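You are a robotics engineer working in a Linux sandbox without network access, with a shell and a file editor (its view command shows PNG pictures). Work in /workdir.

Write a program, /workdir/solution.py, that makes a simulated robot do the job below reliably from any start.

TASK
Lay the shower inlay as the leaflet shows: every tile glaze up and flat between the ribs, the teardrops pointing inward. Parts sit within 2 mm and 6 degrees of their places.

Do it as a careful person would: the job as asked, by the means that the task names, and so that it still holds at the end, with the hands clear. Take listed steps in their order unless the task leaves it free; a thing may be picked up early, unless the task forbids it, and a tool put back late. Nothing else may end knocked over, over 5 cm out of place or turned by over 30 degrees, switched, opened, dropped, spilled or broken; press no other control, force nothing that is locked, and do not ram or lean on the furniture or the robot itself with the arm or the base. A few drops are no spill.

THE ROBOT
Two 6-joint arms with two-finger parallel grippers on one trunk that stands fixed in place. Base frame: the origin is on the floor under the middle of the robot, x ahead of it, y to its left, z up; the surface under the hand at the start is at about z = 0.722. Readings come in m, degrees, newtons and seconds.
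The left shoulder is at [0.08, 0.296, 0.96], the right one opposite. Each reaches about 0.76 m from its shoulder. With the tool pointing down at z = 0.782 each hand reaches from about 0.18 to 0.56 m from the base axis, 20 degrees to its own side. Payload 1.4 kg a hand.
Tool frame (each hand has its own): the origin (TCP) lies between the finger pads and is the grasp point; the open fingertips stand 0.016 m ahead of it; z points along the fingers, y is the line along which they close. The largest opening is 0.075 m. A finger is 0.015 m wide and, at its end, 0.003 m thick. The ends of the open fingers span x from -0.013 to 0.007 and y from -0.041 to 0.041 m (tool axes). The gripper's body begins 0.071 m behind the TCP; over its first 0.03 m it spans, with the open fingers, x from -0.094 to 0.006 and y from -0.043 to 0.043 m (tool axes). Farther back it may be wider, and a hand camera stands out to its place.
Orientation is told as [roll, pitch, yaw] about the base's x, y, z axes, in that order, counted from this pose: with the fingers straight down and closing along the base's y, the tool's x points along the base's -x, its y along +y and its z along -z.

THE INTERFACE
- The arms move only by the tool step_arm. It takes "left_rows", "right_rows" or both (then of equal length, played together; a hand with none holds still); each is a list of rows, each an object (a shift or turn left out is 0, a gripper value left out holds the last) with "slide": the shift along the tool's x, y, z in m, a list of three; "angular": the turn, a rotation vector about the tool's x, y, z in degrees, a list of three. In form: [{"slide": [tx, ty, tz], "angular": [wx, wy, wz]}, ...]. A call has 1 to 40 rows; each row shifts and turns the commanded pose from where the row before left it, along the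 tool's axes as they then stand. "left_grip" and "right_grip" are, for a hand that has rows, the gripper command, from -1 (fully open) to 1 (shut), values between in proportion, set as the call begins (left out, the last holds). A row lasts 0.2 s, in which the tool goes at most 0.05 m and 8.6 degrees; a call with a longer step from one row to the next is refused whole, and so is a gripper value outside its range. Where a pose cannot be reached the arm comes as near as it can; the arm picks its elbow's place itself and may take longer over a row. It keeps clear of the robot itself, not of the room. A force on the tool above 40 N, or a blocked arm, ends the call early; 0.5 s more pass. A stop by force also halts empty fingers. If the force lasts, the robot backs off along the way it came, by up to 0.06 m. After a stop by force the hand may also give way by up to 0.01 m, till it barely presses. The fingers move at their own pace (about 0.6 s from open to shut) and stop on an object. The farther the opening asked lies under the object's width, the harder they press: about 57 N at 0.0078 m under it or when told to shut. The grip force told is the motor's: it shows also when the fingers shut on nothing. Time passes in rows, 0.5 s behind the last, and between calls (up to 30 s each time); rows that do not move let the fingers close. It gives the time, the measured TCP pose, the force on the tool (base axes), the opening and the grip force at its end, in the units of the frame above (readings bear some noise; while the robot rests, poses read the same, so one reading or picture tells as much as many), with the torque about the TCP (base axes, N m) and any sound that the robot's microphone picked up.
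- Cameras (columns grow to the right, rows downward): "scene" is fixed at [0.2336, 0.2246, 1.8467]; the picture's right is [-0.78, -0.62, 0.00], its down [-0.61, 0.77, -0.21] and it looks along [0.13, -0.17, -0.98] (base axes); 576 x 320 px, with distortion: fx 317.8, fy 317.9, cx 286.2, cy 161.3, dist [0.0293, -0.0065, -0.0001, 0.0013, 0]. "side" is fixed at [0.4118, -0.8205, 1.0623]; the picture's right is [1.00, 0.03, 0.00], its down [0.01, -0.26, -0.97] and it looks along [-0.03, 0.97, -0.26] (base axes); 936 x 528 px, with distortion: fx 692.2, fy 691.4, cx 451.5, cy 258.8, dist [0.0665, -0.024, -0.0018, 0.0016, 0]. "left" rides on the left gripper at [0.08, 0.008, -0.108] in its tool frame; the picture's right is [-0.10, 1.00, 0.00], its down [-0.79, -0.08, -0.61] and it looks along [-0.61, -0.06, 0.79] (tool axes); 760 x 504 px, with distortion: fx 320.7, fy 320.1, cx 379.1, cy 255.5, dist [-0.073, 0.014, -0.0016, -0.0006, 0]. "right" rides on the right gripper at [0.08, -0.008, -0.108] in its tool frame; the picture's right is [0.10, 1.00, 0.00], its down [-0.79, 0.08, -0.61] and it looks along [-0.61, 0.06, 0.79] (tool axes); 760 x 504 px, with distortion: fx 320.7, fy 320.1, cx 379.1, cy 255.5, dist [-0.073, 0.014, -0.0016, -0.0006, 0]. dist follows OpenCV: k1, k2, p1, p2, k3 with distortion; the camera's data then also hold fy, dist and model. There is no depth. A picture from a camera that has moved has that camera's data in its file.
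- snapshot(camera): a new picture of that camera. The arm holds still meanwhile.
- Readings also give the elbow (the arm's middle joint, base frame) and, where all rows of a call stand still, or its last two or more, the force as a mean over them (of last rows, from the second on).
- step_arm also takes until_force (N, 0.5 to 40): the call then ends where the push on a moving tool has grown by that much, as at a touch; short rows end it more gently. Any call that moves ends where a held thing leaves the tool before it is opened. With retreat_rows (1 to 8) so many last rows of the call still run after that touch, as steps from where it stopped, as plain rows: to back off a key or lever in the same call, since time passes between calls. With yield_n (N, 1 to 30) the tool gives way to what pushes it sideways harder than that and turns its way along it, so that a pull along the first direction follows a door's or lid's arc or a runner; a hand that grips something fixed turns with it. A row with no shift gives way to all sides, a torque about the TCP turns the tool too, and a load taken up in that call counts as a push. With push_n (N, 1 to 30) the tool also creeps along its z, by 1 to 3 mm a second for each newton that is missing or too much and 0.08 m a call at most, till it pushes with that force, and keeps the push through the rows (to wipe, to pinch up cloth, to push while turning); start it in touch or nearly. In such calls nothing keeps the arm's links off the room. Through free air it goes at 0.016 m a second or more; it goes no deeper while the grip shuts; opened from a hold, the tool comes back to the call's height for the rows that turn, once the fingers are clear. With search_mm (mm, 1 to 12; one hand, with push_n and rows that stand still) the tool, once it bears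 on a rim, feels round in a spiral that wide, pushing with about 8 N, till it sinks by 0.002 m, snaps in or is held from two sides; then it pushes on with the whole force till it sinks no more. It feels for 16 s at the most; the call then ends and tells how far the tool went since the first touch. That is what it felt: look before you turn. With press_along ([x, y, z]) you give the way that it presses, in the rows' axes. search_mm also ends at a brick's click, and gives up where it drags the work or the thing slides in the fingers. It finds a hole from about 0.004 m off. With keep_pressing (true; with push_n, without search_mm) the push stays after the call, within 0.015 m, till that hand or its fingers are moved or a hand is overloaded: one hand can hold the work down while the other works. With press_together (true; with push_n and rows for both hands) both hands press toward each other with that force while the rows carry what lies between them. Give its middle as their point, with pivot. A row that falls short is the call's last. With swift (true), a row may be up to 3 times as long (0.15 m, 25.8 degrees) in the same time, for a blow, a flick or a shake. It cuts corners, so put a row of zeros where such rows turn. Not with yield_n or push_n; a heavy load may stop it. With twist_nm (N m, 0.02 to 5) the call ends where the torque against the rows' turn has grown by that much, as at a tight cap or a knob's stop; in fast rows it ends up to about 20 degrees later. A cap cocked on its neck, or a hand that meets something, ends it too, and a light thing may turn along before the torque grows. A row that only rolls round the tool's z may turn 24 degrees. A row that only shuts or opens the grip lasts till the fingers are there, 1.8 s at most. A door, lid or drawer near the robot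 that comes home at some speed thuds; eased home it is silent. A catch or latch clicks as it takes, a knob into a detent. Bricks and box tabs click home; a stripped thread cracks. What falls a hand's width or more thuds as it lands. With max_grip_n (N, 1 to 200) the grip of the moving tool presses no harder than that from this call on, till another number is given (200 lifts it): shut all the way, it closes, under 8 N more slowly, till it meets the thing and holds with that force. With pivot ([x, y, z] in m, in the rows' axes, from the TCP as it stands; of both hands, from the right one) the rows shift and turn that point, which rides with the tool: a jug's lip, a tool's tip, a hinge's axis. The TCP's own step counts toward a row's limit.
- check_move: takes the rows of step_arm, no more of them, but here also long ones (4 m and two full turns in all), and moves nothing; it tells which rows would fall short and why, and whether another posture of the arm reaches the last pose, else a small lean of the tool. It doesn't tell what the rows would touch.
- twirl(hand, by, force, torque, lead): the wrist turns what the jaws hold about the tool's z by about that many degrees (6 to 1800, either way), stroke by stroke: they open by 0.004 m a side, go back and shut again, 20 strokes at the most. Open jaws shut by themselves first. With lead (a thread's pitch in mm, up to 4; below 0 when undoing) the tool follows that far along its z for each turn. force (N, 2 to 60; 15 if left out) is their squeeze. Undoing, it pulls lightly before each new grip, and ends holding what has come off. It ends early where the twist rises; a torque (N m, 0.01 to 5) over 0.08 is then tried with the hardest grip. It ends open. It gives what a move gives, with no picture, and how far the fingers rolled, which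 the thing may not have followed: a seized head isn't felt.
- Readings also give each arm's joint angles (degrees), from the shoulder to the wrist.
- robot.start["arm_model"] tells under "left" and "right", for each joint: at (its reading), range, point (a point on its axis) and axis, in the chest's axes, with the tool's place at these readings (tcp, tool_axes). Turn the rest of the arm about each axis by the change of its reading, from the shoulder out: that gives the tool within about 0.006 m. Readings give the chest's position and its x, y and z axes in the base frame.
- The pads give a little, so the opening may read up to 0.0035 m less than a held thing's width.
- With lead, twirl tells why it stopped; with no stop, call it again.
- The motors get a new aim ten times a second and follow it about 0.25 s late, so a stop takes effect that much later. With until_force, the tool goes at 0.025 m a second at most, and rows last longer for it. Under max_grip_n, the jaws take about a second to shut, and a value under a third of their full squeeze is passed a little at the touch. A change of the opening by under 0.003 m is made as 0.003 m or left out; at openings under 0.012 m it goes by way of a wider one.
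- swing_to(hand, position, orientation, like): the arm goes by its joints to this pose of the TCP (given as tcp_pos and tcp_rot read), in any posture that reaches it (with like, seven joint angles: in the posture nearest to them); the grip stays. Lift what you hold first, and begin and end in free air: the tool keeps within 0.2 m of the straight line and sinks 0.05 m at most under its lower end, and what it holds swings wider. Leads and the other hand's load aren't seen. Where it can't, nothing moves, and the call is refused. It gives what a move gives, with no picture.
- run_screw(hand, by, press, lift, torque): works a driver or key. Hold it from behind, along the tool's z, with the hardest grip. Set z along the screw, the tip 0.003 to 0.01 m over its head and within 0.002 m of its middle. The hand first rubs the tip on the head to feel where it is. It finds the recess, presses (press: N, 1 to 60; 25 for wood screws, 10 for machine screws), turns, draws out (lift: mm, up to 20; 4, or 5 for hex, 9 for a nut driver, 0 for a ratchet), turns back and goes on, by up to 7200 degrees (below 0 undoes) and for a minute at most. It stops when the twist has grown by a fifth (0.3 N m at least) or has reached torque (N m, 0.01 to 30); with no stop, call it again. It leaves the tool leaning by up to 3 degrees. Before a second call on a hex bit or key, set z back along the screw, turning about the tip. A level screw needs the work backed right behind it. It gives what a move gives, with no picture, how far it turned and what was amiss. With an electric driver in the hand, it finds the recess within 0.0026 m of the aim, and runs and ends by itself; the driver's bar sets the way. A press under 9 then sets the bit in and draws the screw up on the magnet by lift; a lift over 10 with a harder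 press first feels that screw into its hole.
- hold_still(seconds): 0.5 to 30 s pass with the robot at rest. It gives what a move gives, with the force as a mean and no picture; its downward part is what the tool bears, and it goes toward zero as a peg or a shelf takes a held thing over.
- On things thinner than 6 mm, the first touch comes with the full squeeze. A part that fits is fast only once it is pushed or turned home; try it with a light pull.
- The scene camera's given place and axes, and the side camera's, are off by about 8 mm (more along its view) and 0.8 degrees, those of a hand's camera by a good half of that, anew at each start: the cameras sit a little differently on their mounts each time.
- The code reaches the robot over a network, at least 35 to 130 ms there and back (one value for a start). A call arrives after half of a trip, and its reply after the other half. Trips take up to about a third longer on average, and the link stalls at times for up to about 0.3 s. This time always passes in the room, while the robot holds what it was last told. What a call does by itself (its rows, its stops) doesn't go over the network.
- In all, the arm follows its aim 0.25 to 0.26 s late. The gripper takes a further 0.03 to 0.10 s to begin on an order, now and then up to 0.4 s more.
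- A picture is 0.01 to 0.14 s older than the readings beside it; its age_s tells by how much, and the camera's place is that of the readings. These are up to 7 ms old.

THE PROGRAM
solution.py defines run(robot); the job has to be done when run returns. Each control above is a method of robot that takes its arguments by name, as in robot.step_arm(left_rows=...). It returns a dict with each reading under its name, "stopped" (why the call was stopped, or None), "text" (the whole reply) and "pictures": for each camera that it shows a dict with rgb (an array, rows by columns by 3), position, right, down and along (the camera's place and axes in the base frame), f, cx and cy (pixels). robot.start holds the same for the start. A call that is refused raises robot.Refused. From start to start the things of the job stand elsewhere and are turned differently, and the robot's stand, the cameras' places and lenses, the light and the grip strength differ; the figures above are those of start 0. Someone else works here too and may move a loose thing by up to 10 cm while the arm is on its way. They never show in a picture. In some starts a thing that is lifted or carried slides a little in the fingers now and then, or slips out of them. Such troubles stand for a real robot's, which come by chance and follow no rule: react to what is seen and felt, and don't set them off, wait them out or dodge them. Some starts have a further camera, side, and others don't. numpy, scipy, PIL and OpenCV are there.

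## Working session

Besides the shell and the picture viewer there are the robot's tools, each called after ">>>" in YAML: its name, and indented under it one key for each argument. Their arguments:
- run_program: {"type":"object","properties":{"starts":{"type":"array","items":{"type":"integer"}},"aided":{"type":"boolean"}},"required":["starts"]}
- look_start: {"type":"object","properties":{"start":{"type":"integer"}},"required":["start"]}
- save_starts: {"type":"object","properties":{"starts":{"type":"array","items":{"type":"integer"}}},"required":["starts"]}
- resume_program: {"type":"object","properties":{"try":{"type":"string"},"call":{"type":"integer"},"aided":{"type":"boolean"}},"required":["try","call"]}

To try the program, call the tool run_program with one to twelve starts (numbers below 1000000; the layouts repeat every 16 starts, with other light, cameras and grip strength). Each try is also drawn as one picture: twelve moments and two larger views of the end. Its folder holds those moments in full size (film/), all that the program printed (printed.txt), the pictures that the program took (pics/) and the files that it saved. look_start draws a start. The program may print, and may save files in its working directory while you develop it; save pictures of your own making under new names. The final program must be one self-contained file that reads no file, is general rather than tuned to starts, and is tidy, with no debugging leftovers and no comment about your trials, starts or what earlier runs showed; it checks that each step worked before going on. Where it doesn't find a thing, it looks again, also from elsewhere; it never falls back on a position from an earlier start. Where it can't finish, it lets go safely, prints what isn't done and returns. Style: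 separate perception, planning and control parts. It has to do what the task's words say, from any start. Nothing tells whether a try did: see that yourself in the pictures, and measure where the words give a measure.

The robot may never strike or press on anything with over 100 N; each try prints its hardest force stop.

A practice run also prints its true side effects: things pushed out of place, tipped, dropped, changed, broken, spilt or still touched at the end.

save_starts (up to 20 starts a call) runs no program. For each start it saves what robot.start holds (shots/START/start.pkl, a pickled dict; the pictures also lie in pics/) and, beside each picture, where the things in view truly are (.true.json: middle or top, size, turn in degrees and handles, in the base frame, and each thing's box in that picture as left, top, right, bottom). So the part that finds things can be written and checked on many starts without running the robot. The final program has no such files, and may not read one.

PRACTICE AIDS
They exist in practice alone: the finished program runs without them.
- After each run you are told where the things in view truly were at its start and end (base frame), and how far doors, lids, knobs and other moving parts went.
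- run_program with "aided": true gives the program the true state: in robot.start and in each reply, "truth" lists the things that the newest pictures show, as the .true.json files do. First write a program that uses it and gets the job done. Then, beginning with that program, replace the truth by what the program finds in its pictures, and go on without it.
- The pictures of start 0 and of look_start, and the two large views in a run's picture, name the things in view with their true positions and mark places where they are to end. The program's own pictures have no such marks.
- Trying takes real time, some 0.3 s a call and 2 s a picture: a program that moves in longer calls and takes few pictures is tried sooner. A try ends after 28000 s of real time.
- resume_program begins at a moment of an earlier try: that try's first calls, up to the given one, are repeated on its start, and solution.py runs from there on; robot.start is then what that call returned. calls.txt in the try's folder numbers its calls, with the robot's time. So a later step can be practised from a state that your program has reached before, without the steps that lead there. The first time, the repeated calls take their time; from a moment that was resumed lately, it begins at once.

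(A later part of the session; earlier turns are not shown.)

```bash
cd /workdir; cat src/42_strays.py src/70_hand.py src/80_skills.py
```

```text
# ======================================================================================
# Perception: tiles that lie on other things
# ======================================================================================

def surface(bodies, points):
    """The height of the uppermost thing at each point of the table."""
    far = 100.0
    above = pose(np.diag([1.0, -1, -1]), (0, 0, far))
    depth = first_hits(solids_of(bodies, above), points[:, :2] * [1, -1] / (far - TABLE))[1]
    return np.maximum(far - depth, TABLE)


def lay_on(tile, bodies):
    """The pose in which a tile, let down where it is, comes to rest on these bodies."""
    underside = np.r_[face_grid(tile.shape, 0.9 * MM)[0], side_points(tile.shape, 50).reshape(-1, 2)]
    centre, along = tile.pose[:2, 3], tile.pose[:3, 0]
    where = flat(*centre, TABLE, np.arctan2(along[1], along[0]))
    for _ in range(2):
        points = carry_outline(where, underside)
        points = np.c_[points - centre, surface(bodies, points)]
        planes = ConvexHull(np.r_[points, [[0, 0, 0]]]).equations
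        planes = planes[planes[:, 2] > 0.5]
        heights = -planes[:, 3] / planes[:, 2]
        up = planes[heights.argmin(), :3]
        side = unit(np.cross(up, along))
        where = pose(np.c_[np.cross(side, up), side, up], (*centre, heights.min()))
    return where


def misfits(view, guesses, bodies):
    """How badly each guess at a tile, and last no tile at all, explains the colours round its edge.

    Each guess splits the picture by what should show where; the right one leaves the parts most
    even. The figures are zero if the tile is out of view.
    """
    first, camera = guesses[0], view.camera()
    spots, inside = face_grid(first.shape, (0.5 if first.shape == "dot" else 0.7) * MM, 5 * MM)
    spots = spots[inside < 5 * MM]
    points = apply(first.pose, np.c_[spots, np.full(len(spots), first.height)])
    tint, shows = view.tints_at(points)
    if shows.mean() < 0.25:
        return np.zeros(len(guesses) + 1)
    tint, rays = tint[shows], apply(invert(camera), points[shows])
    rays, solids = rays[:, :2] / rays[:, 2:], solids_of(bodies, camera)
    hit, depth = first_hits(solids, rays)
    behind, splits = materials_of(solids, hit), []
    for guess in guesses:
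        own = solids_of([guess], camera)
        hit, near = first_hits(own, rays)
        splits.append(np.where(near < depth, np.where(hit == 1, -1, materials_of(own, hit)), behind))

    def unevenness(part):
        scatter = (np.abs(part - np.median(part, axis=0)).sum(0) + 1) / (len(part) + 5)
        return len(part) * np.log(scatter + [0.02, 0.02, 0.05]).sum()

    return np.array([sum(unevenness(tint[split == label]) for label in np.unique(split))
                     for split in splits + [behind]]) / len(spots)


class Seating:
    """Gathers from pictures whether a tile sits in its place, has just missed it or is not there."""

    def __init__(self, kind, place, bodies):
        outline = tile_outline(SHAPES[kind])
        lever = norm(outline - np.roll(outline, 1, axis=0)).max() / 2

        def near(miss, count):
            changes = [shift(*way) for way in circle(miss, count)]
            changes += [flat(0, 0, 0, s * miss / lever) for s in (-1, 1)]
            return [Tile(kind, place @ change) for change in changes]

        self.place = place
        self.seated = [Tile(kind, place)] + near(0.5 * MM, 4)
        self.missed = [tile.twin(lay_on(tile, self._round(bodies)))
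                       for tile in near(2.2 * MM, 8) + near(4.5 * MM, 8)]
        self.misfits, self.scores, self.headings = 0.0, [], []

    def _round(self, bodies):
        return [body for body in bodies if norm((body.pose - self.place)[:2, 3]) > 8 * MM]

    def weigh(self, view):
        bodies = self._round(view.bodies)
        self.misfits += misfits(view, self.seated + self.missed, bodies) * view.on_tray
        tile = self.likeliest().twin(spread=spread(0.2, 0.8, 0.45, 0.2))
        fit(view, [tile], bodies, reaches=(2.5, 2), hold_camera=True)
        if view.on_tray and tile.seen >= 12:
            self.scores.append(tile.score)
            self.headings.append(drop_heading(view, tile) if tile.kind == "blue" else None)

    def lead(self):
        """By how much a seated tile explains the pictures better than one that missed."""
        return self.misfits[len(self.seated):-1].min() - self.misfits[:len(self.seated)].min()

    def likeliest(self):
        if self.lead() > -0.12:
            return self.seated[0]
        return self.missed[self.misfits[len(self.seated):-1].argmin()]

    def is_there(self):
        return max(self.scores, default=0) > 0.5 and self.misfits[-1] > self.misfits[:-1].min() + 0.2

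    def wrong_turn(self):
        """By how much a teardrop points astray."""
        return Counter(turn for turn in self.headings + [0.0] if turn is not None).most_common(1)[0][0]


def unexpected(view, top, materials):
    """For each cell: how much better its colour suits these materials than what should be there."""
    camera, palette = view.camera(), tints(np.array(list(COLOURS.values())))
    palette -= palette[MATERIALS.index("wood")]
    cells = np.argwhere(top.valid)
    rays = apply(invert(camera), np.c_[top.point(cells), np.full(len(cells), top.height)])
    solids, tint = solids_of(view.bodies, camera), top.tints[top.valid]
    known = materials_of(solids, first_hits(solids, rays[:, :2] / rays[:, 2:])[0])
    for material in np.flatnonzero(np.bincount(known) > 400):
        palette[material] = np.median(tint[known == material], axis=0)
    distances = norm((tint[:, None] - palette) * [1, 1, 0.4])
    nearest = distances[:, [MATERIALS.index(material) for material in materials]].min(1)
    evidence = np.zeros(top.valid.shape, np.float32)
    evidence[top.valid] = np.clip((distances[np.arange(len(known)), known] - nearest) / 0.12, -1, 1)
    return evidence


def guess_strays(view, top, kind, fallen):
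    """Rough poses, on the top view's plane, of patches that have a tile's size and colour."""
    shape = SHAPES[kind]
    evidence = unexpected(view, top, ["bare", "band"] if fallen else [kind])
    reach = int(SIZES[shape][0] / 2 / top.step) + 6
    cells = np.mgrid[-reach:reach + 1, -reach:reach + 1].transpose(1, 2, 0) * top.step
    yaws, merits = np.arange(60 if shape == "strip" else 1) * 3 * DEG, []
    for yaw in yaws:
        inside = depth_inside(tile_outline(shape), cells @ attitude(yaw)[:2, :2])
        face, ring = inside > 0, (inside < -3 * MM) & (inside > -9 * MM)
        merits.append(cv2.filter2D(evidence, -1, face / face.sum(), borderType=0)
                      - cv2.filter2D(np.maximum(evidence, 0), -1, ring / ring.sum(), borderType=0) / 2)
    merit, best = np.max(merits, axis=0), np.argmax(merits, axis=0)
    return [flat(*top.point(cell), top.height, yaws[best[tuple(cell)]])
            for cell in peaks(merit, 0.12, 15)[:3 if shape == "strip" else 6]]


def settle(view, tile):
    """Let a tile down on the things under it while its top keeps its place in the picture."""
    eye, top = view.camera()[:3, 3], apply(tile.pose, (0, 0, tile.height))
    for _ in range(2):
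        tile.pose = lay_on(tile, view.bodies)
        now = apply(tile.pose, (0, 0, tile.height))
        tile.pose = shift(*(eye + (top - eye) * (eye - now)[2] / (eye - top)[2] - now)) @ tile.pose


def fit_stray(view, tile):
    """Fit a tile that lies on other things, from a rough pose; gives how much it explains."""
    for reaches, deviation in (((7, 5, 4, 3), spread(2, 5, 4, 0.5)), ((4, 3, 2, 2), spread(2, 3, 2, 0.7))):
        settle(view, tile)
        tile.spread = deviation
        if tile.shape != "strip":
            tile.pose = tile.pose @ flat(0, 0, 0, outline_yaw(view, tile))
        fit(view, [tile], view.bodies, reaches=reaches, hold_camera=True)
    return np.diff(misfits(view, [tile], view.bodies))[0]


def find_stray(view, kind):
    """A tile of this kind that lies on the tray, on other tiles or on its side, or None."""
    top, found = TopView(view, FLOOR + 16 * MM, 2 * MM, radius=0.3), []
    strip = SHAPES[kind] == "strip"
    for fallen in (False, True)[:1 + strip]:
        for where, turn in itertools.product(guess_strays(view, top, kind, fallen), (0, np.pi)[:1 + fallen]):
            tile = Tile(kind, where, fallen=fallen)
            tile.pose = where @ flat(0, 0, -tile.height, turn)
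            gain = fit_stray(view, tile)
            DEBUG.append((tile,gain,glaze_kind(view, tile),share_in_view(view, tile)))
            heading = drop_heading(view, tile) if kind == "blue" else 0.0
            if (tile.score > (0.8 if strip else 0.72) and gain > 0.15 and share_in_view(view, tile) > 0.7
                    and heading is not None and (glaze_kind(view, tile) == kind) != fallen):
                tile.pose = tile.pose @ flat(0, 0, 0, heading)
                found.append((gain + tile.score, tile))
    return max(found, key=lambda pair: pair[0], default=(0, None))[1]
DEBUG=[]

# ======================================================================================
# Control: one hand
# ======================================================================================

class Hand:
    """Moves a hand to true poses, works its fingers and takes its pictures."""

    SHORT = ("out of reach", "would meet")

    def __init__(self, robot, side):
        self.robot, self.side = robot, side
        self.sign = 1 if side == "left" else -1
        self.arm = Arm(robot.start, side)
        self.reply = robot.start
        self.aim = self.reading()
        self.calibration = Calibration(self.arm, self.aim)
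        self.nominal_mount = invert(self.aim) @ camera_pose(robot.start["pictures"][side])
        self.mount = self.nominal_mount
        self.load = self.grip = None
        self.parked = self.grip_seen = False
        self.free_lag = 0.0

    def _read(self, name):
        return self.reply[f"{self.side}_{name}"]

    def reading(self):
        turn = Rotation.from_euler("xyz", self._read("tcp_rot"), degrees=True).as_matrix()
        return pose(turn @ HAND_IN_TOOL[:3, :3], self._read("tcp_pos")) @ HAND_IN_TOOL

    def opening(self):
        return self._read("gripper_width")

    def holds(self, tile):
        return abs(self.opening() - tile.width + MM) < 3.8 * MM

    def where(self):
        return self.calibration.true(self.calibration.reading)

    def lag(self):
        """How far the hand stays above its commanded pose."""
        return self.calibration.reading[2, 3] - self.aim[2, 3]

    def blocked(self):
        return bool(self.reply.get("stopped")) or self.lag() > self.free_lag + 6 * MM

    def margin(self, hands):
        return self.arm.margin(self.calibration.to_read(hands))

    def _play(self, aims, **options):
        """Run the commanded pose through these poses; False if the call ended early."""
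        for first in range(0, len(aims), 40):
            chain = np.array([self.aim, *aims[first:first + 40]]) @ invert(HAND_IN_TOOL)
            rows = [{"slide": step[:3, 3].tolist(),
                     "angular": Rotation.from_matrix(step[:3, :3]).as_rotvec(degrees=True).tolist()}
                    for step in invert(chain[:-1]) @ chain[1:]]
            try:
                self.reply = self.robot.step_arm(**{self.side + "_rows": rows}, **options)
            except self.robot.Refused as refusal:
                raise Trouble(f"a move was refused: {refusal}") from refusal
            self.calibration.moved(self.reading())
            if self.reply["stopped"] or any(words in self.reply["text"] for words in self.SHORT):
                self.aim = self.reading()
                return False
            self.aim = chain[-1] @ HAND_IN_TOOL
        return True

    def move(self, *waypoints, pace=0.035, **options):
        """Go through true poses, at most pace metres a row."""
        legs = zip((self.where(), *waypoints), waypoints)
        path = [aim for leg in legs for aim in route(self, *leg, pace)]
        lag = twist_between(self.calibration.reading, self.aim)
        fade = np.minimum(np.arange(1, len(path) + 1) / 2, 1)
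        aims = [displace(aim, lag * (1 - part)) for aim, part in zip(path, fade)]
        stretched = self.arm.joints(aims[-1])[2] < 30 * DEG
        arrived = self._play(aims + aims[-1:] * (6 if stretched else 1), **options)
        self.parked, self.free_lag = False, self.lag()
        return arrived

    def adjust(self, twist, rest=0, **options):
        """Add a small twist to the commanded pose, which keeps what the joints lag behind it."""
        rows = int(max(norm(twist[3:]) / (4 * MM), norm(twist[:3]) / (2 * DEG))) + 1
        aims = [self.arm.nearest(displace(self.aim, twist * (k + 1) / rows)) for k in range(rows)]
        return self._play(aims + aims[-1:] * rest, **options)

    def glide(self, way):
        """Shift the hand slowly, keeping whatever it presses with."""
        start, end = self.calibration.to_read(np.array([self.where(), shift(*way) @ self.where()]))
        return self.adjust(twist_between(start, end), rest=2)

    def set_opening(self, opening, **options):
        grip = float(np.clip(1 - 2 * opening / WIDEST, -1, 1))
        return self._play([self.aim], **{self.side + "_grip": grip}, **options)

    def wait(self):
        self.reply = self.robot.hold_still(seconds=1.5)

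    def view(self):
        picture = self.robot.snapshot(camera=self.side)["pictures"][self.side]
        self.calibration.moved(camera_pose(picture) @ invert(self.nominal_mount))
        return View(picture, self.where(), self.calibration.uncertainty(), self.mount, self.opening())


# ======================================================================================
# Control: taking, setting down and dragging tiles
# ======================================================================================

class Worker:
    """The skills of the two hands, each steered by its camera."""

    SQUEEZE = {"octagon": 25, "dot": 20, "strip": 45}
    CRUISE = TABLE + 50 * MM

    def __init__(self, world, hands):
        self.world, self.hands = world, hands

    def park(self, hand):
        if not hand.parked:
            self.cross(hand, flat(0.33, hand.sign * 0.44, 0.90, hand.sign * 0.3))
            hand.parked = True

    def travel(self, hand, *stops, pace=0.035):
        for other in self.hands:
            if other is not hand:
                self.park(other)
        self.cross(hand, *stops, pace=pace)

    def cross(self, hand, *stops, pace=0.035):
        """Rise clear of the tiles, cross over and come down."""
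        level = self.CRUISE + 0.015 * bool(hand.load and hand.load.shape == "strip")
        way = [hand.where(), *stops]
        way = [raised(where, max(level - where[2, 3], 0)) for where in way] + [stops[-1]]
        way = [end for start, end in zip([hand.where()] + way, way) if norm(twist_between(start, end)) > 2 * MM]
        if way and not hand.move(*way, pace=pace):
            raise Trouble(f"the {hand.side} hand did not get there")

    def approach(self, hand, tile, where):
        """Come above a pose given in the tile's frame, and find the tile there anew."""
        self.travel(hand, raised(tile.pose @ where, 45 * MM))
        self.world.look(hand, search=True)
        found = self.world.nearest(tile, 12 * MM)
        if found is None or found.score < 0.55:
            self.world.lose(found or tile)
            raise Trouble("the tile is not where it was")
        turn = angles_of(invert(found.pose) @ tile.pose)[0]
        drift = wrap(turn, 2 * np.pi / SYMMETRY[tile.shape])
        if abs(turn if tile.kind == "blue" else drift) > 10 * DEG:
            raise Trouble("the tile has turned")
        found.pose = found.pose @ flat(0, 0, 0, turn - drift)
        return found

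    def close_in(self, hand, tile, where, tolerance):
        """Bring the hand to a pose given in the tile's frame, picture by picture."""
        for attempt in range(6):
            view = self.world.look(hand)
            if tile.score < 0.45:
                raise Trouble("the tile is not where it was")
            error = twist_between(view.hand, tile.pose @ where)
            slack = 1 + 0.15 * attempt
            if (norm(error[3:5]) < tolerance * slack and abs(error[5]) < 1.0 * MM * slack
                    and norm(error[:3]) < 1.8 * DEG * slack or attempt == 5 or hand.blocked()):
                return
            hand.adjust(error * (1 if norm(error[3:]) > 3 * MM else 0.7), rest=1)

    def take(self, plan):
        hand = plan.hand
        hand.set_opening(plan.opening)
        tile = self.approach(hand, plan.tile, plan.grasp)
        grasp = tile.pose @ plan.grasp
        hand.move(raised(grasp, tile.top() - grasp[2, 3] + 6 * MM), pace=0.02)
        self.close_in(hand, tile, plan.grasp, 1.8 * MM)
        hand.set_opening(0, max_grip_n=self.SQUEEZE[tile.shape])
        if not hand.holds(tile):
            if hand.opening() < 3 * MM and tile.shape == "dot":
                self.world.mirages.append(tile.middle())
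            hand.set_opening(plan.opening)
            self.world.lose(tile)
            raise Trouble("the fingers missed the tile")
        self.world.loose.remove(tile)
        hand.load, hand.grip = tile, settled_grip(hand.where(), tile, plan.grasp)
        tile.in_hand, tile.spread, hand.grip_seen = True, None, False

    def watch_load(self, hand):
        """Look at the tile in the fingers; True if the hand's pose is known from the picture."""
        view = self.world.look(hand)
        if not hand.holds(hand.load):
            raise Trouble("the tile has left the fingers")
        return view.sure

    def steer(self, hand, stage, by_sight):
        """Bring the held tile to a stage of its way down, picture by picture."""
        for attempt in range(11):
            change = stage.correction(hand.load.pose, 1 + 0.06 * attempt)
            if change is None or attempt == 10 or hand.blocked():
                return change is None
            where = hand.load.pose @ invert(hand.grip)
            hand.adjust(twist_between(where, change @ where), rest=1)
            if not self.watch_load(hand) and by_sight:
                return False

    def set_down(self, plan):
        hand, tile, by_sight = plan.hand, plan.hand.load, plan.slot is not None
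        stages = descent(hand, plan, self.world)
        inward = (self.world.tray.pose - hand.where())[:2, 3]
        detour = [shift(*0.7 * inward) @ hand.where()] * int(tile.shape == "strip" and inward[0] < -0.12)
        self.travel(hand, *detour, raised(stages[0].pose, 10 * MM) @ invert(hand.grip), pace=0.025)
        if not ((self.watch_load(hand) or not by_sight)
                and all(self.steer(hand, stage, by_sight) for stage in stages)):
            hand.move(raised(hand.where(), 14 * MM), pace=0.01)
            raise Trouble("the tile did not come to its place")
        self.open_and_rise(hand)

    def open_and_rise(self, hand):
        """Let go, and draw the fingers back, upward and along their pads."""
        hand.set_opening(hand.load.width + RELEASE)
        hand.load, where = None, hand.where()
        back = unit(np.array([0, 0, 1]) - where[2, 1] * where[:3, 1])
        hand.move(shift(*35 * MM * back) @ where, pace=0.015)

    def let_go(self, hand):
        """After a mishap: lower whatever is still held till it touches, and come clear."""
        if hand.load:
            if hand.opening() > 5 * MM:
                hand.adjust(np.r_[0, 0, 0, 0, 0, TABLE - hand.where()[2, 3]], until_force=8)
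            self.world.dropped.add(hand.load.kind)
            self.world.suspect(apply(hand.where(), hand.grip[:3, 3]), 0.05, 5)
            self.open_and_rise(hand)

    def drag(self, plan):
        hand = plan.hand
        hand.set_opening(0, max_grip_n=10)
        where = invert(plan.tile.pose) @ plan.contact
        tile = self.approach(hand, plan.tile, where)
        hover = invert(tile.pose) @ raised(tile.pose @ where, 4 * MM)
        hand.move(raised(tile.pose @ hover, 4 * MM), pace=0.02)
        self.close_in(hand, tile, hover, 1.2 * MM)
        gap = (hand.where() - tile.pose @ where)[2, 3]
        hand.glide([0, 0, -gap - plan.press])
        hand.glide([*(plan.way + 8 * MM * unit(plan.way)), 0])
        hand.glide([*-6 * MM * unit(plan.way) * (tile.shape == "strip"), plan.press + 8 * MM])
        hand.move(raised(hand.where(), 30 * MM), pace=0.015)
        return tile
```

```bash
cd /workdir; cat src/65_plans.py
```

```text
# ======================================================================================
# Planning: grasps, transfers and drags
# ======================================================================================

DEPTHS = {"octagon": 5 * MM, "dot": 5 * MM, "strip": 6.5 * MM}
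RELEASE = 5 * MM
LOWEST = 6 * MM
STRIP_ROLLS = np.array([0, 4, -4, 8, -8, 12, -12, 16, -16]) * DEG
# A fallen strip is let go tilted past its balance; this is its pose then, from the upright one.
RIGHTING = (shift(0, SIZES["strip"][1] / 2, MM) @ pose(attitude(0.0, 0.0, 57 * DEG))
            @ shift(0, SIZES["strip"][2] / 2))


def grasp_pose(shape, face, lean, offset, roll, opening, depth):
    """The hand in the tile's frame, with the part of the pads that touches centred on it."""
    _, width, height = SIZES[shape]
    bearing = depth * (1 / np.tan(max(21 * DEG + lean, 21 * DEG)) - np.tan(lean)) / 3
    bearing += 2 * MM * max(-lean / (21 * DEG), 0)
    sine, cosine = abs(np.sin(roll)), np.cos(roll)
    wanted = depth * (1 - cosine) + width / 2 * sine
    possible = (height - depth - (opening / 2 + 3 * MM) * sine - 1.2 * MM) / cosine
    middle = flat(0, 0, 0, face * 2 * np.pi / SYMMETRY[shape]) @ shift(-offset - bearing, 0, height - depth)
    return middle @ pose(attitude(0.0, 0.0, roll)) @ pose(attitude(0.0, lean), (0, 0, -min(wanted, possible)))


class Grasps:
    """The ways to take a tile of one shape, by style, face and hold.

    The hold (lean and offset) lasts till the tile is set down. The style (roll, opening and
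    depth) matters only for taking it, as the tile turns flush with the pads.
    """

    def __init__(self, shape):
        width, depth = SIZES[shape][1], DEPTHS[shape]
        if shape == "strip":
            offsets = np.array([45, 60, 75, 90]) * MM
            styles = [(roll * DEG, width + play * MM, depth, (roll / 14) ** 2 + (13 - play) / 10)
                      for roll in (0, 8, -8, 15, -15, 21, -21, 26, -26) for play in (13, 9)]
        else:
            offsets = [0.0]
            styles = [(0.0, width + play * MM, part * depth, (13 - play) / 12 + 5 * (1 - part))
                      for play in (13, 7) for part in (1, 0.65)]
        holds = list(itertools.product(np.arange(-15, 41, 5) * DEG, offsets))
        self.poses = np.array([[[grasp_pose(shape, face, *hold, *style[:3]) for hold in holds]
                                for face in range(SYMMETRY[shape])] for style in styles])
        self.openings, self.style_costs = np.array(styles).T[[1, 3]]
        best, breadth = np.array((-5, 16) if shape == "strip" else (-12, 35)) * DEG
        self.hold_costs = np.array([((lean - best) / breadth) ** 2 + (offset / 0.08) ** 4
                                    for lean, offset in holds])


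GRASPS = {shape: Grasps(shape) for shape in SIZES}


def settled_grip(hand_pose, tile, grasp):
    """The tile's pose in the hand once the pads have centred it and turned it flush."""
    face = attitude(angles_of(grasp)[0])[:, 1]
    grip = invert(hand_pose) @ tile.pose
    normal = grip[:3, :3] @ face
    spot = grasp[:3, 3] - face * (grasp[:3, 3] @ face)
    edges = apply(grip, [[*(spot + side * face * tile.width / 2)[:2], tile.height] for side in (-1, 1)])
    turn = Rotation.from_rotvec(np.cross(normal, (0, 1, 0)) / np.sqrt(normal[1])).as_matrix()
    grip = about(edges[edges[:, 2].argmin()], pose(turn)) @ grip
    grip[1, 3] = 0
    return grip


class Stage:
    """A pose on a tile's way down, and how near a point of the tile has to come to its place.

    The limits are in millimetres along, across, below and above, and in degrees of tilt and yaw.
    """

    def __init__(self, where, limits, point=(0, 0, 0)):
        self.pose, self.point = where, shift(*point)
        self.limits = np.array(limits) * [MM, MM, MM, MM, DEG, DEG]

    def correction(self, where, slack):
        """The change of pose that brings a tile nearer, or None if it is near enough."""
        here, limits = where @ self.point, self.limits * slack
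        error = twist_between(here, self.pose @ self.point)
        miss = error[3:] @ attitude(angles_of(self.pose)[0])
        tilt, level = norm(error[:2]), -limits[3] < miss[2] < limits[2]
        if level and norm(miss[:2] / limits[:2]) < 1 and tilt < limits[4] and abs(error[2]) < limits[5]:
            return None
        error[:2] *= tilt > 0.55 * self.limits[4]
        error[5] *= not level
        error *= np.where(np.abs(error) > np.repeat((DEG, 2 * MM), 3), 0.95, 0.7)
        return displace(here, error) @ invert(here)


def strip_stages(hand, goal, tray):
    """A strip's near end dips into the channel and slides home; then the strip comes level."""
    end = np.sign(invert(hand.grip)[0, 3])
    inward = np.sign((invert(goal) @ tray.pose)[1, 3])
    rolled = goal @ pose(attitude(0.0, 0.0, STRIP_ROLLS))
    margins = hand.margin(raised(rolled, 0.02) @ invert(hand.grip))
    roll = STRIP_ROLLS[np.argmax(np.minimum(margins, 7 * DEG))]
    tip = (end * hand.load.length / 2, 0, 0)

    def stage(height, back, aside, pitch, limits):
        turn = about(tip, pose(attitude(0.0, -end * pitch * DEG) @ attitude(0.0, 0.0, roll)))
        lift = height * MM + hand.load.width / 2 * abs(np.sin(roll))
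        return Stage(goal @ shift(-end * back * MM, inward * aside * MM, lift) @ turn, limits, tip)

    return [stage(13, 2.5, 0.7, 3, (1.6, 1.0, 1.5, 3, 1.4, 0.4)),
            stage(6, 2.5, 0.5, 3, (2.2, 1.3, 2, 1.5, 1.4, 0.4)),
            stage(5.5, -0.9, 0, 2.7, (0.8, 0.8, 2, 2, 1.4, 0.35)),
            stage(1.5, -0.7, 0, 0, (1.2, 1.3, 1.5, 1.4, 1.2, 0.5))]


def descent(hand, plan, world):
    """The stages by which the tile in a hand comes down to where it is let go."""
    tile, goal = hand.load, plan.goal
    if plan.slot is None:
        return [Stage(raised(goal, 1.5 * MM), (4, 4, 1.5, 1.5, 2.5, 4))]
    if tile.shape == "strip":
        return strip_stages(hand, goal, world.tray)
    heights = np.arange(LOWEST, 13 * MM, 0.25 * MM)
    hands = np.array([raised(goal, height) for height in heights]) @ invert(hand.grip)
    gaps = clearance(hands, hand_points(tile.width + RELEASE), world.obstacles())
    height = heights[np.argmax(np.minimum(gaps, 1.5 * MM))]
    return [Stage(raised(goal, 14 * MM), (1.5, 1.5, 2.5, 4, 1.8, 2)),
            Stage(raised(goal, height), (0.55, 0.55, 1.2, 2, 1.8, 1.2))]


def drag_spot(tile, along, direction):
    """Where to press on a tile. A strip that is drawn sideways tips unless its back edge is hooked."""
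    heading = direction @ tile.pose[:2, :2]
    if tile.shape != "strip":
        return np.r_[heading * tile.width / 4, tile.height]
    hooked = abs(heading[1]) > 0.3
    return np.array([along, -np.sign(heading[1]) * hooked * (tile.width / 2 + 3 * MM), tile.height])


def dragged(tile, spot, step):
    """Where a tile comes when a fingertip that rests at a spot on it takes a small step."""
    arm = tile.pose[:2, :2] @ spot[:2]
    turn = (arm[0] * step[1] - arm[1] * step[0]) / ((tile.length / 3.7) ** 2 + arm @ arm)
    return tile.twin(shift(*step) @ about(apply(tile.pose, spot), flat(0, 0, 0, turn)) @ tile.pose)


class Transfer:
    """A hand takes a tile by a grasp and sets it down at a goal, in a slot or on the table."""

    def __init__(self, cost=np.inf, hand=None, tile=None, grasp=None, opening=None, goal=None):
        self.cost, self.hand, self.tile = cost, hand, tile
        self.grasp, self.opening, self.goal = grasp, opening, goal
        self.slot = self.end = None


class Drag:
    """A hand presses its shut fingertips on a tile and draws it along a way."""

    def __init__(self, cost=np.inf, hand=None, tile=None, contact=None, way=None):
        self.cost, self.hand, self.tile = cost, hand, tile
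        self.contact, self.way, self.press = contact, way, 4 * MM
        self.slot, self.end = None, tile


def cheapest(plans):
    return min(plans, key=lambda plan: plan.cost, default=Transfer())


class Planner:
    """Chooses the next tile, the hand and the way, for the world as it is now."""

    EASY = 4.0
    DETOUR = 1.5

    def __init__(self, world, hands):
        self.world, self.hands = world, hands
        self.random = np.random.default_rng(0)
        self.whim = 0.0

    def choose(self, slots):
        """The next thing to do toward filling these slots; its cost is infinite if there is none."""
        stray = self.world.stray()
        below = stray and self.world.slot_under(stray)
        if below and stray.shape != "strip" and below.nudges < 3:
            return self.nudge(stray, below)
        kinds = [slot.kind for slot in slots]
        tiles = [stray] if stray else [tile for tile in self.world.loose if tile.kind in kinds]
        slots = [slot for slot in self.world.empty() if slot.kind in [tile.kind for tile in tiles]]
        if not slots:
            return Transfer()
        places = [self.places(slot.kind, self.world.place_of(slot), stray) for slot in slots]
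        table = [[self.transfer(tile, picks, *place) if tile.kind == slot.kind and not tile.fallen
                  else Transfer() for slot, place in zip(slots, places)]
                 for tile, picks in zip(tiles, map(self.picks, tiles))]
        costs = np.array([[min(plan.cost, 50 + 50 * (tile.kind != slot.kind))
                           + 0.3 * norm(tile.middle() - self.world.place_of(slot)[:3, 3])
                           for slot, plan in zip(slots, row)] for tile, row in zip(tiles, table)])
        pairs = sorted(zip(*linear_sum_assignment(costs)), key=lambda pair: costs[pair])
        for i, j in pairs:
            plan = table[i][j]
            plan.slot = slots[j]
            if plan.cost > self.EASY and tiles[i].kind == slots[j].kind:
                plan = cheapest([plan, self.drag(tiles[i], places[j]), self.restage(tiles[i], places[j])])
            if np.isfinite(plan.cost):
                return plan
        return self.shove(stray) if stray else self.make_room(tiles[pairs[0][0]])

    def pose_costs(self, hand, hands, opening, obstacles, room):
        """What it costs to work at each pose: infinite out of reach or too near an obstacle."""
        costs = np.full(hands.shape[:-2], np.inf)
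        chance = hand.arm.stretch(hands) < 0.03
        hands = hands[chance]
        if len(hands):
            margin = np.minimum(hand.margin(hands), hand.margin(raised(hands, 0.04)) + 3 * DEG)
            gap, trunk = clearance(hands, hand_points(opening), obstacles), trunk_clearance(hands)
            cost = (np.maximum(1 - margin / (20 * DEG), 0) ** 2 * 1.5 + np.maximum(0.01 - trunk, 0) * 100
                    + np.maximum(room + 2 * MM - gap, 0) / (4 * MM)
                    + self.whim * self.random.random(len(hands)))
            fits = (margin > 3 * DEG) & (gap > room) & (trunk > -0.03)
            fits &= overhang(hands, self.world.tray.pose[0, 3] + 0.22) < 0
            costs[chance] = np.where(fits, cost, np.inf)
        return costs

    def picks(self, tile, but=None):
        """For each hand, by face and hold: the cost and the style of the best way to take a tile."""
        grasps, obstacles = GRASPS[tile.shape], self.world.obstacles(but or tile)
        results = []
        for hand in self.hands:
            costs = np.empty(grasps.poses.shape[:3])
            for opening in set(grasps.openings):
                styles = grasps.openings == opening
                hands = tile.pose @ grasps.poses[styles]
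                costs[styles] = self.pose_costs(hand, hands, opening, obstacles, 1.8 * MM)
            costs += grasps.style_costs[:, None, None] + norm(tile.pose[:2, 3] - hand.arm.base[:2])
            results.append((costs.min(0), costs.argmin(0)))
        return results

    def places(self, kind, goal, but=None):
        """The goal and, for each hand, by face and hold: the cost of setting a tile down there."""
        shape, in_tray = SHAPES[kind], goal[2, 3] > FLOOR - MM
        rolls = STRIP_ROLLS if shape == "strip" and in_tray else np.zeros(1)
        above = raised(goal, (LOWEST + 2 * MM) * in_tray) @ pose(attitude(0.0, 0.0, rolls))
        hands, obstacles = above[:, None, None] @ GRASPS[shape].poses[0], self.world.obstacles(but)
        extra = (rolls[:, None, None] / (8 * DEG)) ** 2 + GRASPS[shape].hold_costs * (1 if in_tray else 0.1)
        return goal, [(self.pose_costs(hand, hands, SIZES[shape][1] + RELEASE, obstacles, MM) + extra).min(0)
                      for hand in self.hands]

    def transfer(self, tile, picks, goal, places):
        """The best way, over both hands and the turns at which the tile looks the same."""
        grasps, count, plans = GRASPS[tile.shape], SYMMETRY[tile.shape], []
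        for turn in range(1 if tile.kind == "blue" or tile.fallen else count):
            turned = goal @ flat(0, 0, 0, turn * 2 * np.pi / count)
            swing = abs(angles_of(invert(tile.pose) @ turned)[0])
            for hand, (taking, styles), setting in zip(self.hands, picks, places):
                total = taking + np.roll(setting, -turn, axis=0) + 0.2 * swing
                index = np.unravel_index(total.argmin(), total.shape)
                style = styles[index]
                plans.append(Transfer(total[index], hand, tile, grasps.poses[style][index],
                                      grasps.openings[style], turned))
        return cheapest(plans)

    def free_places(self, tile):
        """Poses on the table beside the tray where the tile would have room, the nearest first."""
        centre, others = self.world.tray.pose[:2, 3], self.world.obstacles(tile)
        offsets = itertools.product(np.arange(-0.08, 0.17, 0.03), np.arange(-0.54, 0.55, 0.03))
        for point in centre + sorted(offsets, key=lambda offset: norm(np.array(offset))):
            for yaw in np.arange(8 if tile.shape == "strip" or tile.kind == "blue" else 1) * 45 * DEG:
                there = Tile(tile.kind, flat(*point, TABLE, yaw))
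                outline = there.footprint()
                if (outline[:, 0].min() > centre[0] - 0.12 and np.abs(outline[:, 1]).max() < 0.56
                        and all(gap_between(outline, other) > 0.02 for other, _ in others)):
                    yield there

    def restage(self, tile, place, away_from=None):
        """Carry a tile to a free place from which it is easier to lay."""
        picks, plans = self.picks(tile), []
        if min(costs.min() for costs, _ in picks) == np.inf:
            return Transfer()
        spots = (there for there in self.free_places(tile)
                 if away_from is None or gap_between(there.footprint(), away_from.footprint()) > 0.08)
        for there in itertools.islice(spots, 240):
            goal = there.pose @ RIGHTING if tile.fallen else there.pose
            plan = self.transfer(tile, picks, *self.places(tile.kind, goal, tile))
            if np.isfinite(plan.cost):
                then = self.transfer(there, self.picks(there, tile), *place).cost
                plan.cost += self.DETOUR + (then if tile.on_table() and not tile.fallen else min(then, 20))
                plan.end = there
                plans.append(plan)
            if len(plans) == 40:
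                break
        return cheapest(plans)

    def aside(self, hand):
        """Set the tile in a hand down on the nearest free place that the hand reaches well."""
        tile, obstacles, plans = hand.load, self.world.obstacles(), []
        turns = pose(attitude(np.arange(8 if tile.shape != "strip" else 1) * 45 * DEG))
        for there in itertools.islice(self.free_places(tile), 400):
            goals = there.pose @ turns
            hands = raised(goals, MM) @ invert(hand.grip)
            costs = self.pose_costs(hand, hands, tile.width + RELEASE, obstacles, MM)
            goal = goals[costs.argmin()]
            plans.append(Transfer(costs.min() + 3 * norm((goal - tile.pose)[:2, 3]), hand, tile, goal=goal))
            plans[-1].end = tile.twin(goal)
        return cheapest(plans)

    def make_room(self, stuck):
        """Carry off the nearest neighbour of a tile that can be neither taken nor dragged."""
        others = [tile for tile in self.world.loose if tile is not stuck]
        for tile in sorted(others, key=lambda tile: gap_between(tile.footprint(), stuck.footprint()))[:4]:
            slots = [slot for slot in self.world.empty() if slot.kind == tile.kind] or self.world.slots[-1:]
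            plan = self.restage(tile, self.places(tile.kind, self.world.place_of(slots[0])), stuck)
            if np.isfinite(plan.cost):
                return plan
        return Transfer()

    def contact(self, tile, spot, way):
        """The best drag with the fingertips at this spot of a tile, by the hand's poses alone."""
        yaws, leans, rolls = np.array(list(itertools.product(
            range(-105, 106, 15), range(-10, 31, 10), (0, 15, -15, 30, -30, 40, -40, 48, -48, 55, -55)))).T * DEG
        point, obstacles, plans = apply(tile.pose, spot), self.world.obstacles(tile), []
        for hand in self.hands:
            out = point[:2] - hand.arm.base[:2]
            turns = attitude(np.arctan2(out[1], out[0]) + yaws, leans, rolls)
            lowest = np.outer(-np.sign(rolls), [0, 2.7 * MM, 0])
            hands = pose(turns, point - np.einsum("nij,nj->ni", turns, lowest))
            costs = (leans ** 2 + rolls ** 2) * 1.5 + 0.1 * np.abs(yaws) + norm(out)
            for there in (hands, shift(*way) @ hands):
                costs += self.pose_costs(hand, raised(there, 4 * MM), 0, obstacles, 2 * MM) / 2
            plans.append(Drag(costs.min(), hand, tile, hands[costs.argmin()], way))
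        return cheapest(plans)

    def nudge(self, tile, slot):
        """Draw a tile that has come to rest on a rib into its pocket."""
        toward = unit((self.world.place_of(slot) - tile.pose)[:2, 3])
        spot = np.r_[-4 * MM * toward @ tile.pose[:2, :2], tile.height]
        gap = norm((self.world.place_of(slot) - tile.pose)[:2, 3])
        plan = self.contact(tile, spot, toward * (gap + 2 * MM))
        plan.slot, plan.press = slot, (2.5 + slot.nudges) * MM
        return plan

    def shove(self, tile):
        """Draw a tile that cannot be taken where it lies onto what it leans on."""
        plans = []
        for direction in circle(1, 12):
            spot = np.r_[-0.15 * tile.width * direction @ tile.pose[:2, :2], tile.height]
            plan = self.contact(tile, spot, 0.02 * direction)
            plan.cost += 8 * direction @ tile.pose[:2, 2] + self.random.random()
            plans.append(plan)
        return cheapest(plans)

    def shortfall(self, tile):
        """By about how far a tile lies beyond an easy grasp."""
        spots = apply(tile.pose, np.outer(np.linspace(-1, 1, 5) * (tile.length - tile.width) / 3, (1, 0, 0)))
        outs = np.array([spots[:, :2] - hand.arm.base[:2] for hand in self.hands])
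        return (norm(outs) - 0.56 - 0.04 * np.abs(unit(outs) @ tile.pose[:2, 0])).min()

    def slides(self, tile, spot, direction):
        """The ways that a tile can be dragged in this direction, each with where it ends."""
        centre = self.world.tray.pose[0, 3]
        others = [(other, min(gap_between(tile.footprint(), other), 6 * MM))
                  for other, _ in self.world.obstacles(tile)]
        start, ends = tile.footprint(), []
        for count in range(1, 10):
            tile = dragged(tile, spot, 0.01 * direction)
            outline = tile.footprint()
            if (outline[:, 0].min() < min(start[:, 0].min(), centre - 0.12)
                    or outline[:, 0].max() > max(start[:, 0].max() + 0.012, centre + 0.22)
                    or np.abs(outline[:, 1]).max() > max(np.abs(start[:, 1]).max(), 0.47)
                    or any(gap_between(outline, other) < least for other, least in others)):
                break
            ends.append((0.01 * count * direction, tile))
        return ends[::-2]

    def drag(self, tile, place):
        """Drag a tile to where it is easier to take, or at least nearer."""
        options, now = [], self.shortfall(tile)
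        alongs = np.array([-100, -55, 0, 55, 100]) * MM if tile.shape == "strip" else [0]
        for along, direction in itertools.product(alongs if tile.on_table() else [], circle(1, 12)):
            spot = drag_spot(tile, along, direction)
            for way, there in self.slides(tile, spot, direction):
                if self.shortfall(there) < max(now - 8 * MM, 0):
                    options.append((self.shortfall(there), spot, way, there))
        plans = []
        for short, spot, way, there in sorted(options, key=lambda option: option[0])[:80]:
            plan = self.contact(tile, spot, way)
            if np.isfinite(plan.cost):
                plan.end, then = there, self.transfer(there, self.picks(there, tile), *place).cost
                plan.cost = (2 * self.DETOUR + 0.3 * plan.cost + 5 * norm(way)
                             + min(then, 20 + 100 * max(short, 0)))
                plan.press += 3 * MM * (abs(spot[1]) > tile.width / 2)
                plans.append(plan)
        return cheapest(plans)

    def lookout(self):
        """A hand and a pose that show the part of the table that is known least."""
        point = self.world.least_known()
        hand = min(self.hands, key=lambda hand: norm(point[:2] - hand.arm.base[:2]) + 0.08 * hand.parked)
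        out = point[:2] - hand.arm.base[:2]
        yaw = np.arctan2(out[1], out[0]) + self.random.uniform(-70, 70) * DEG
        return hand, viewpoint(hand, point, 0.29, yaw, -5 * DEG)
```

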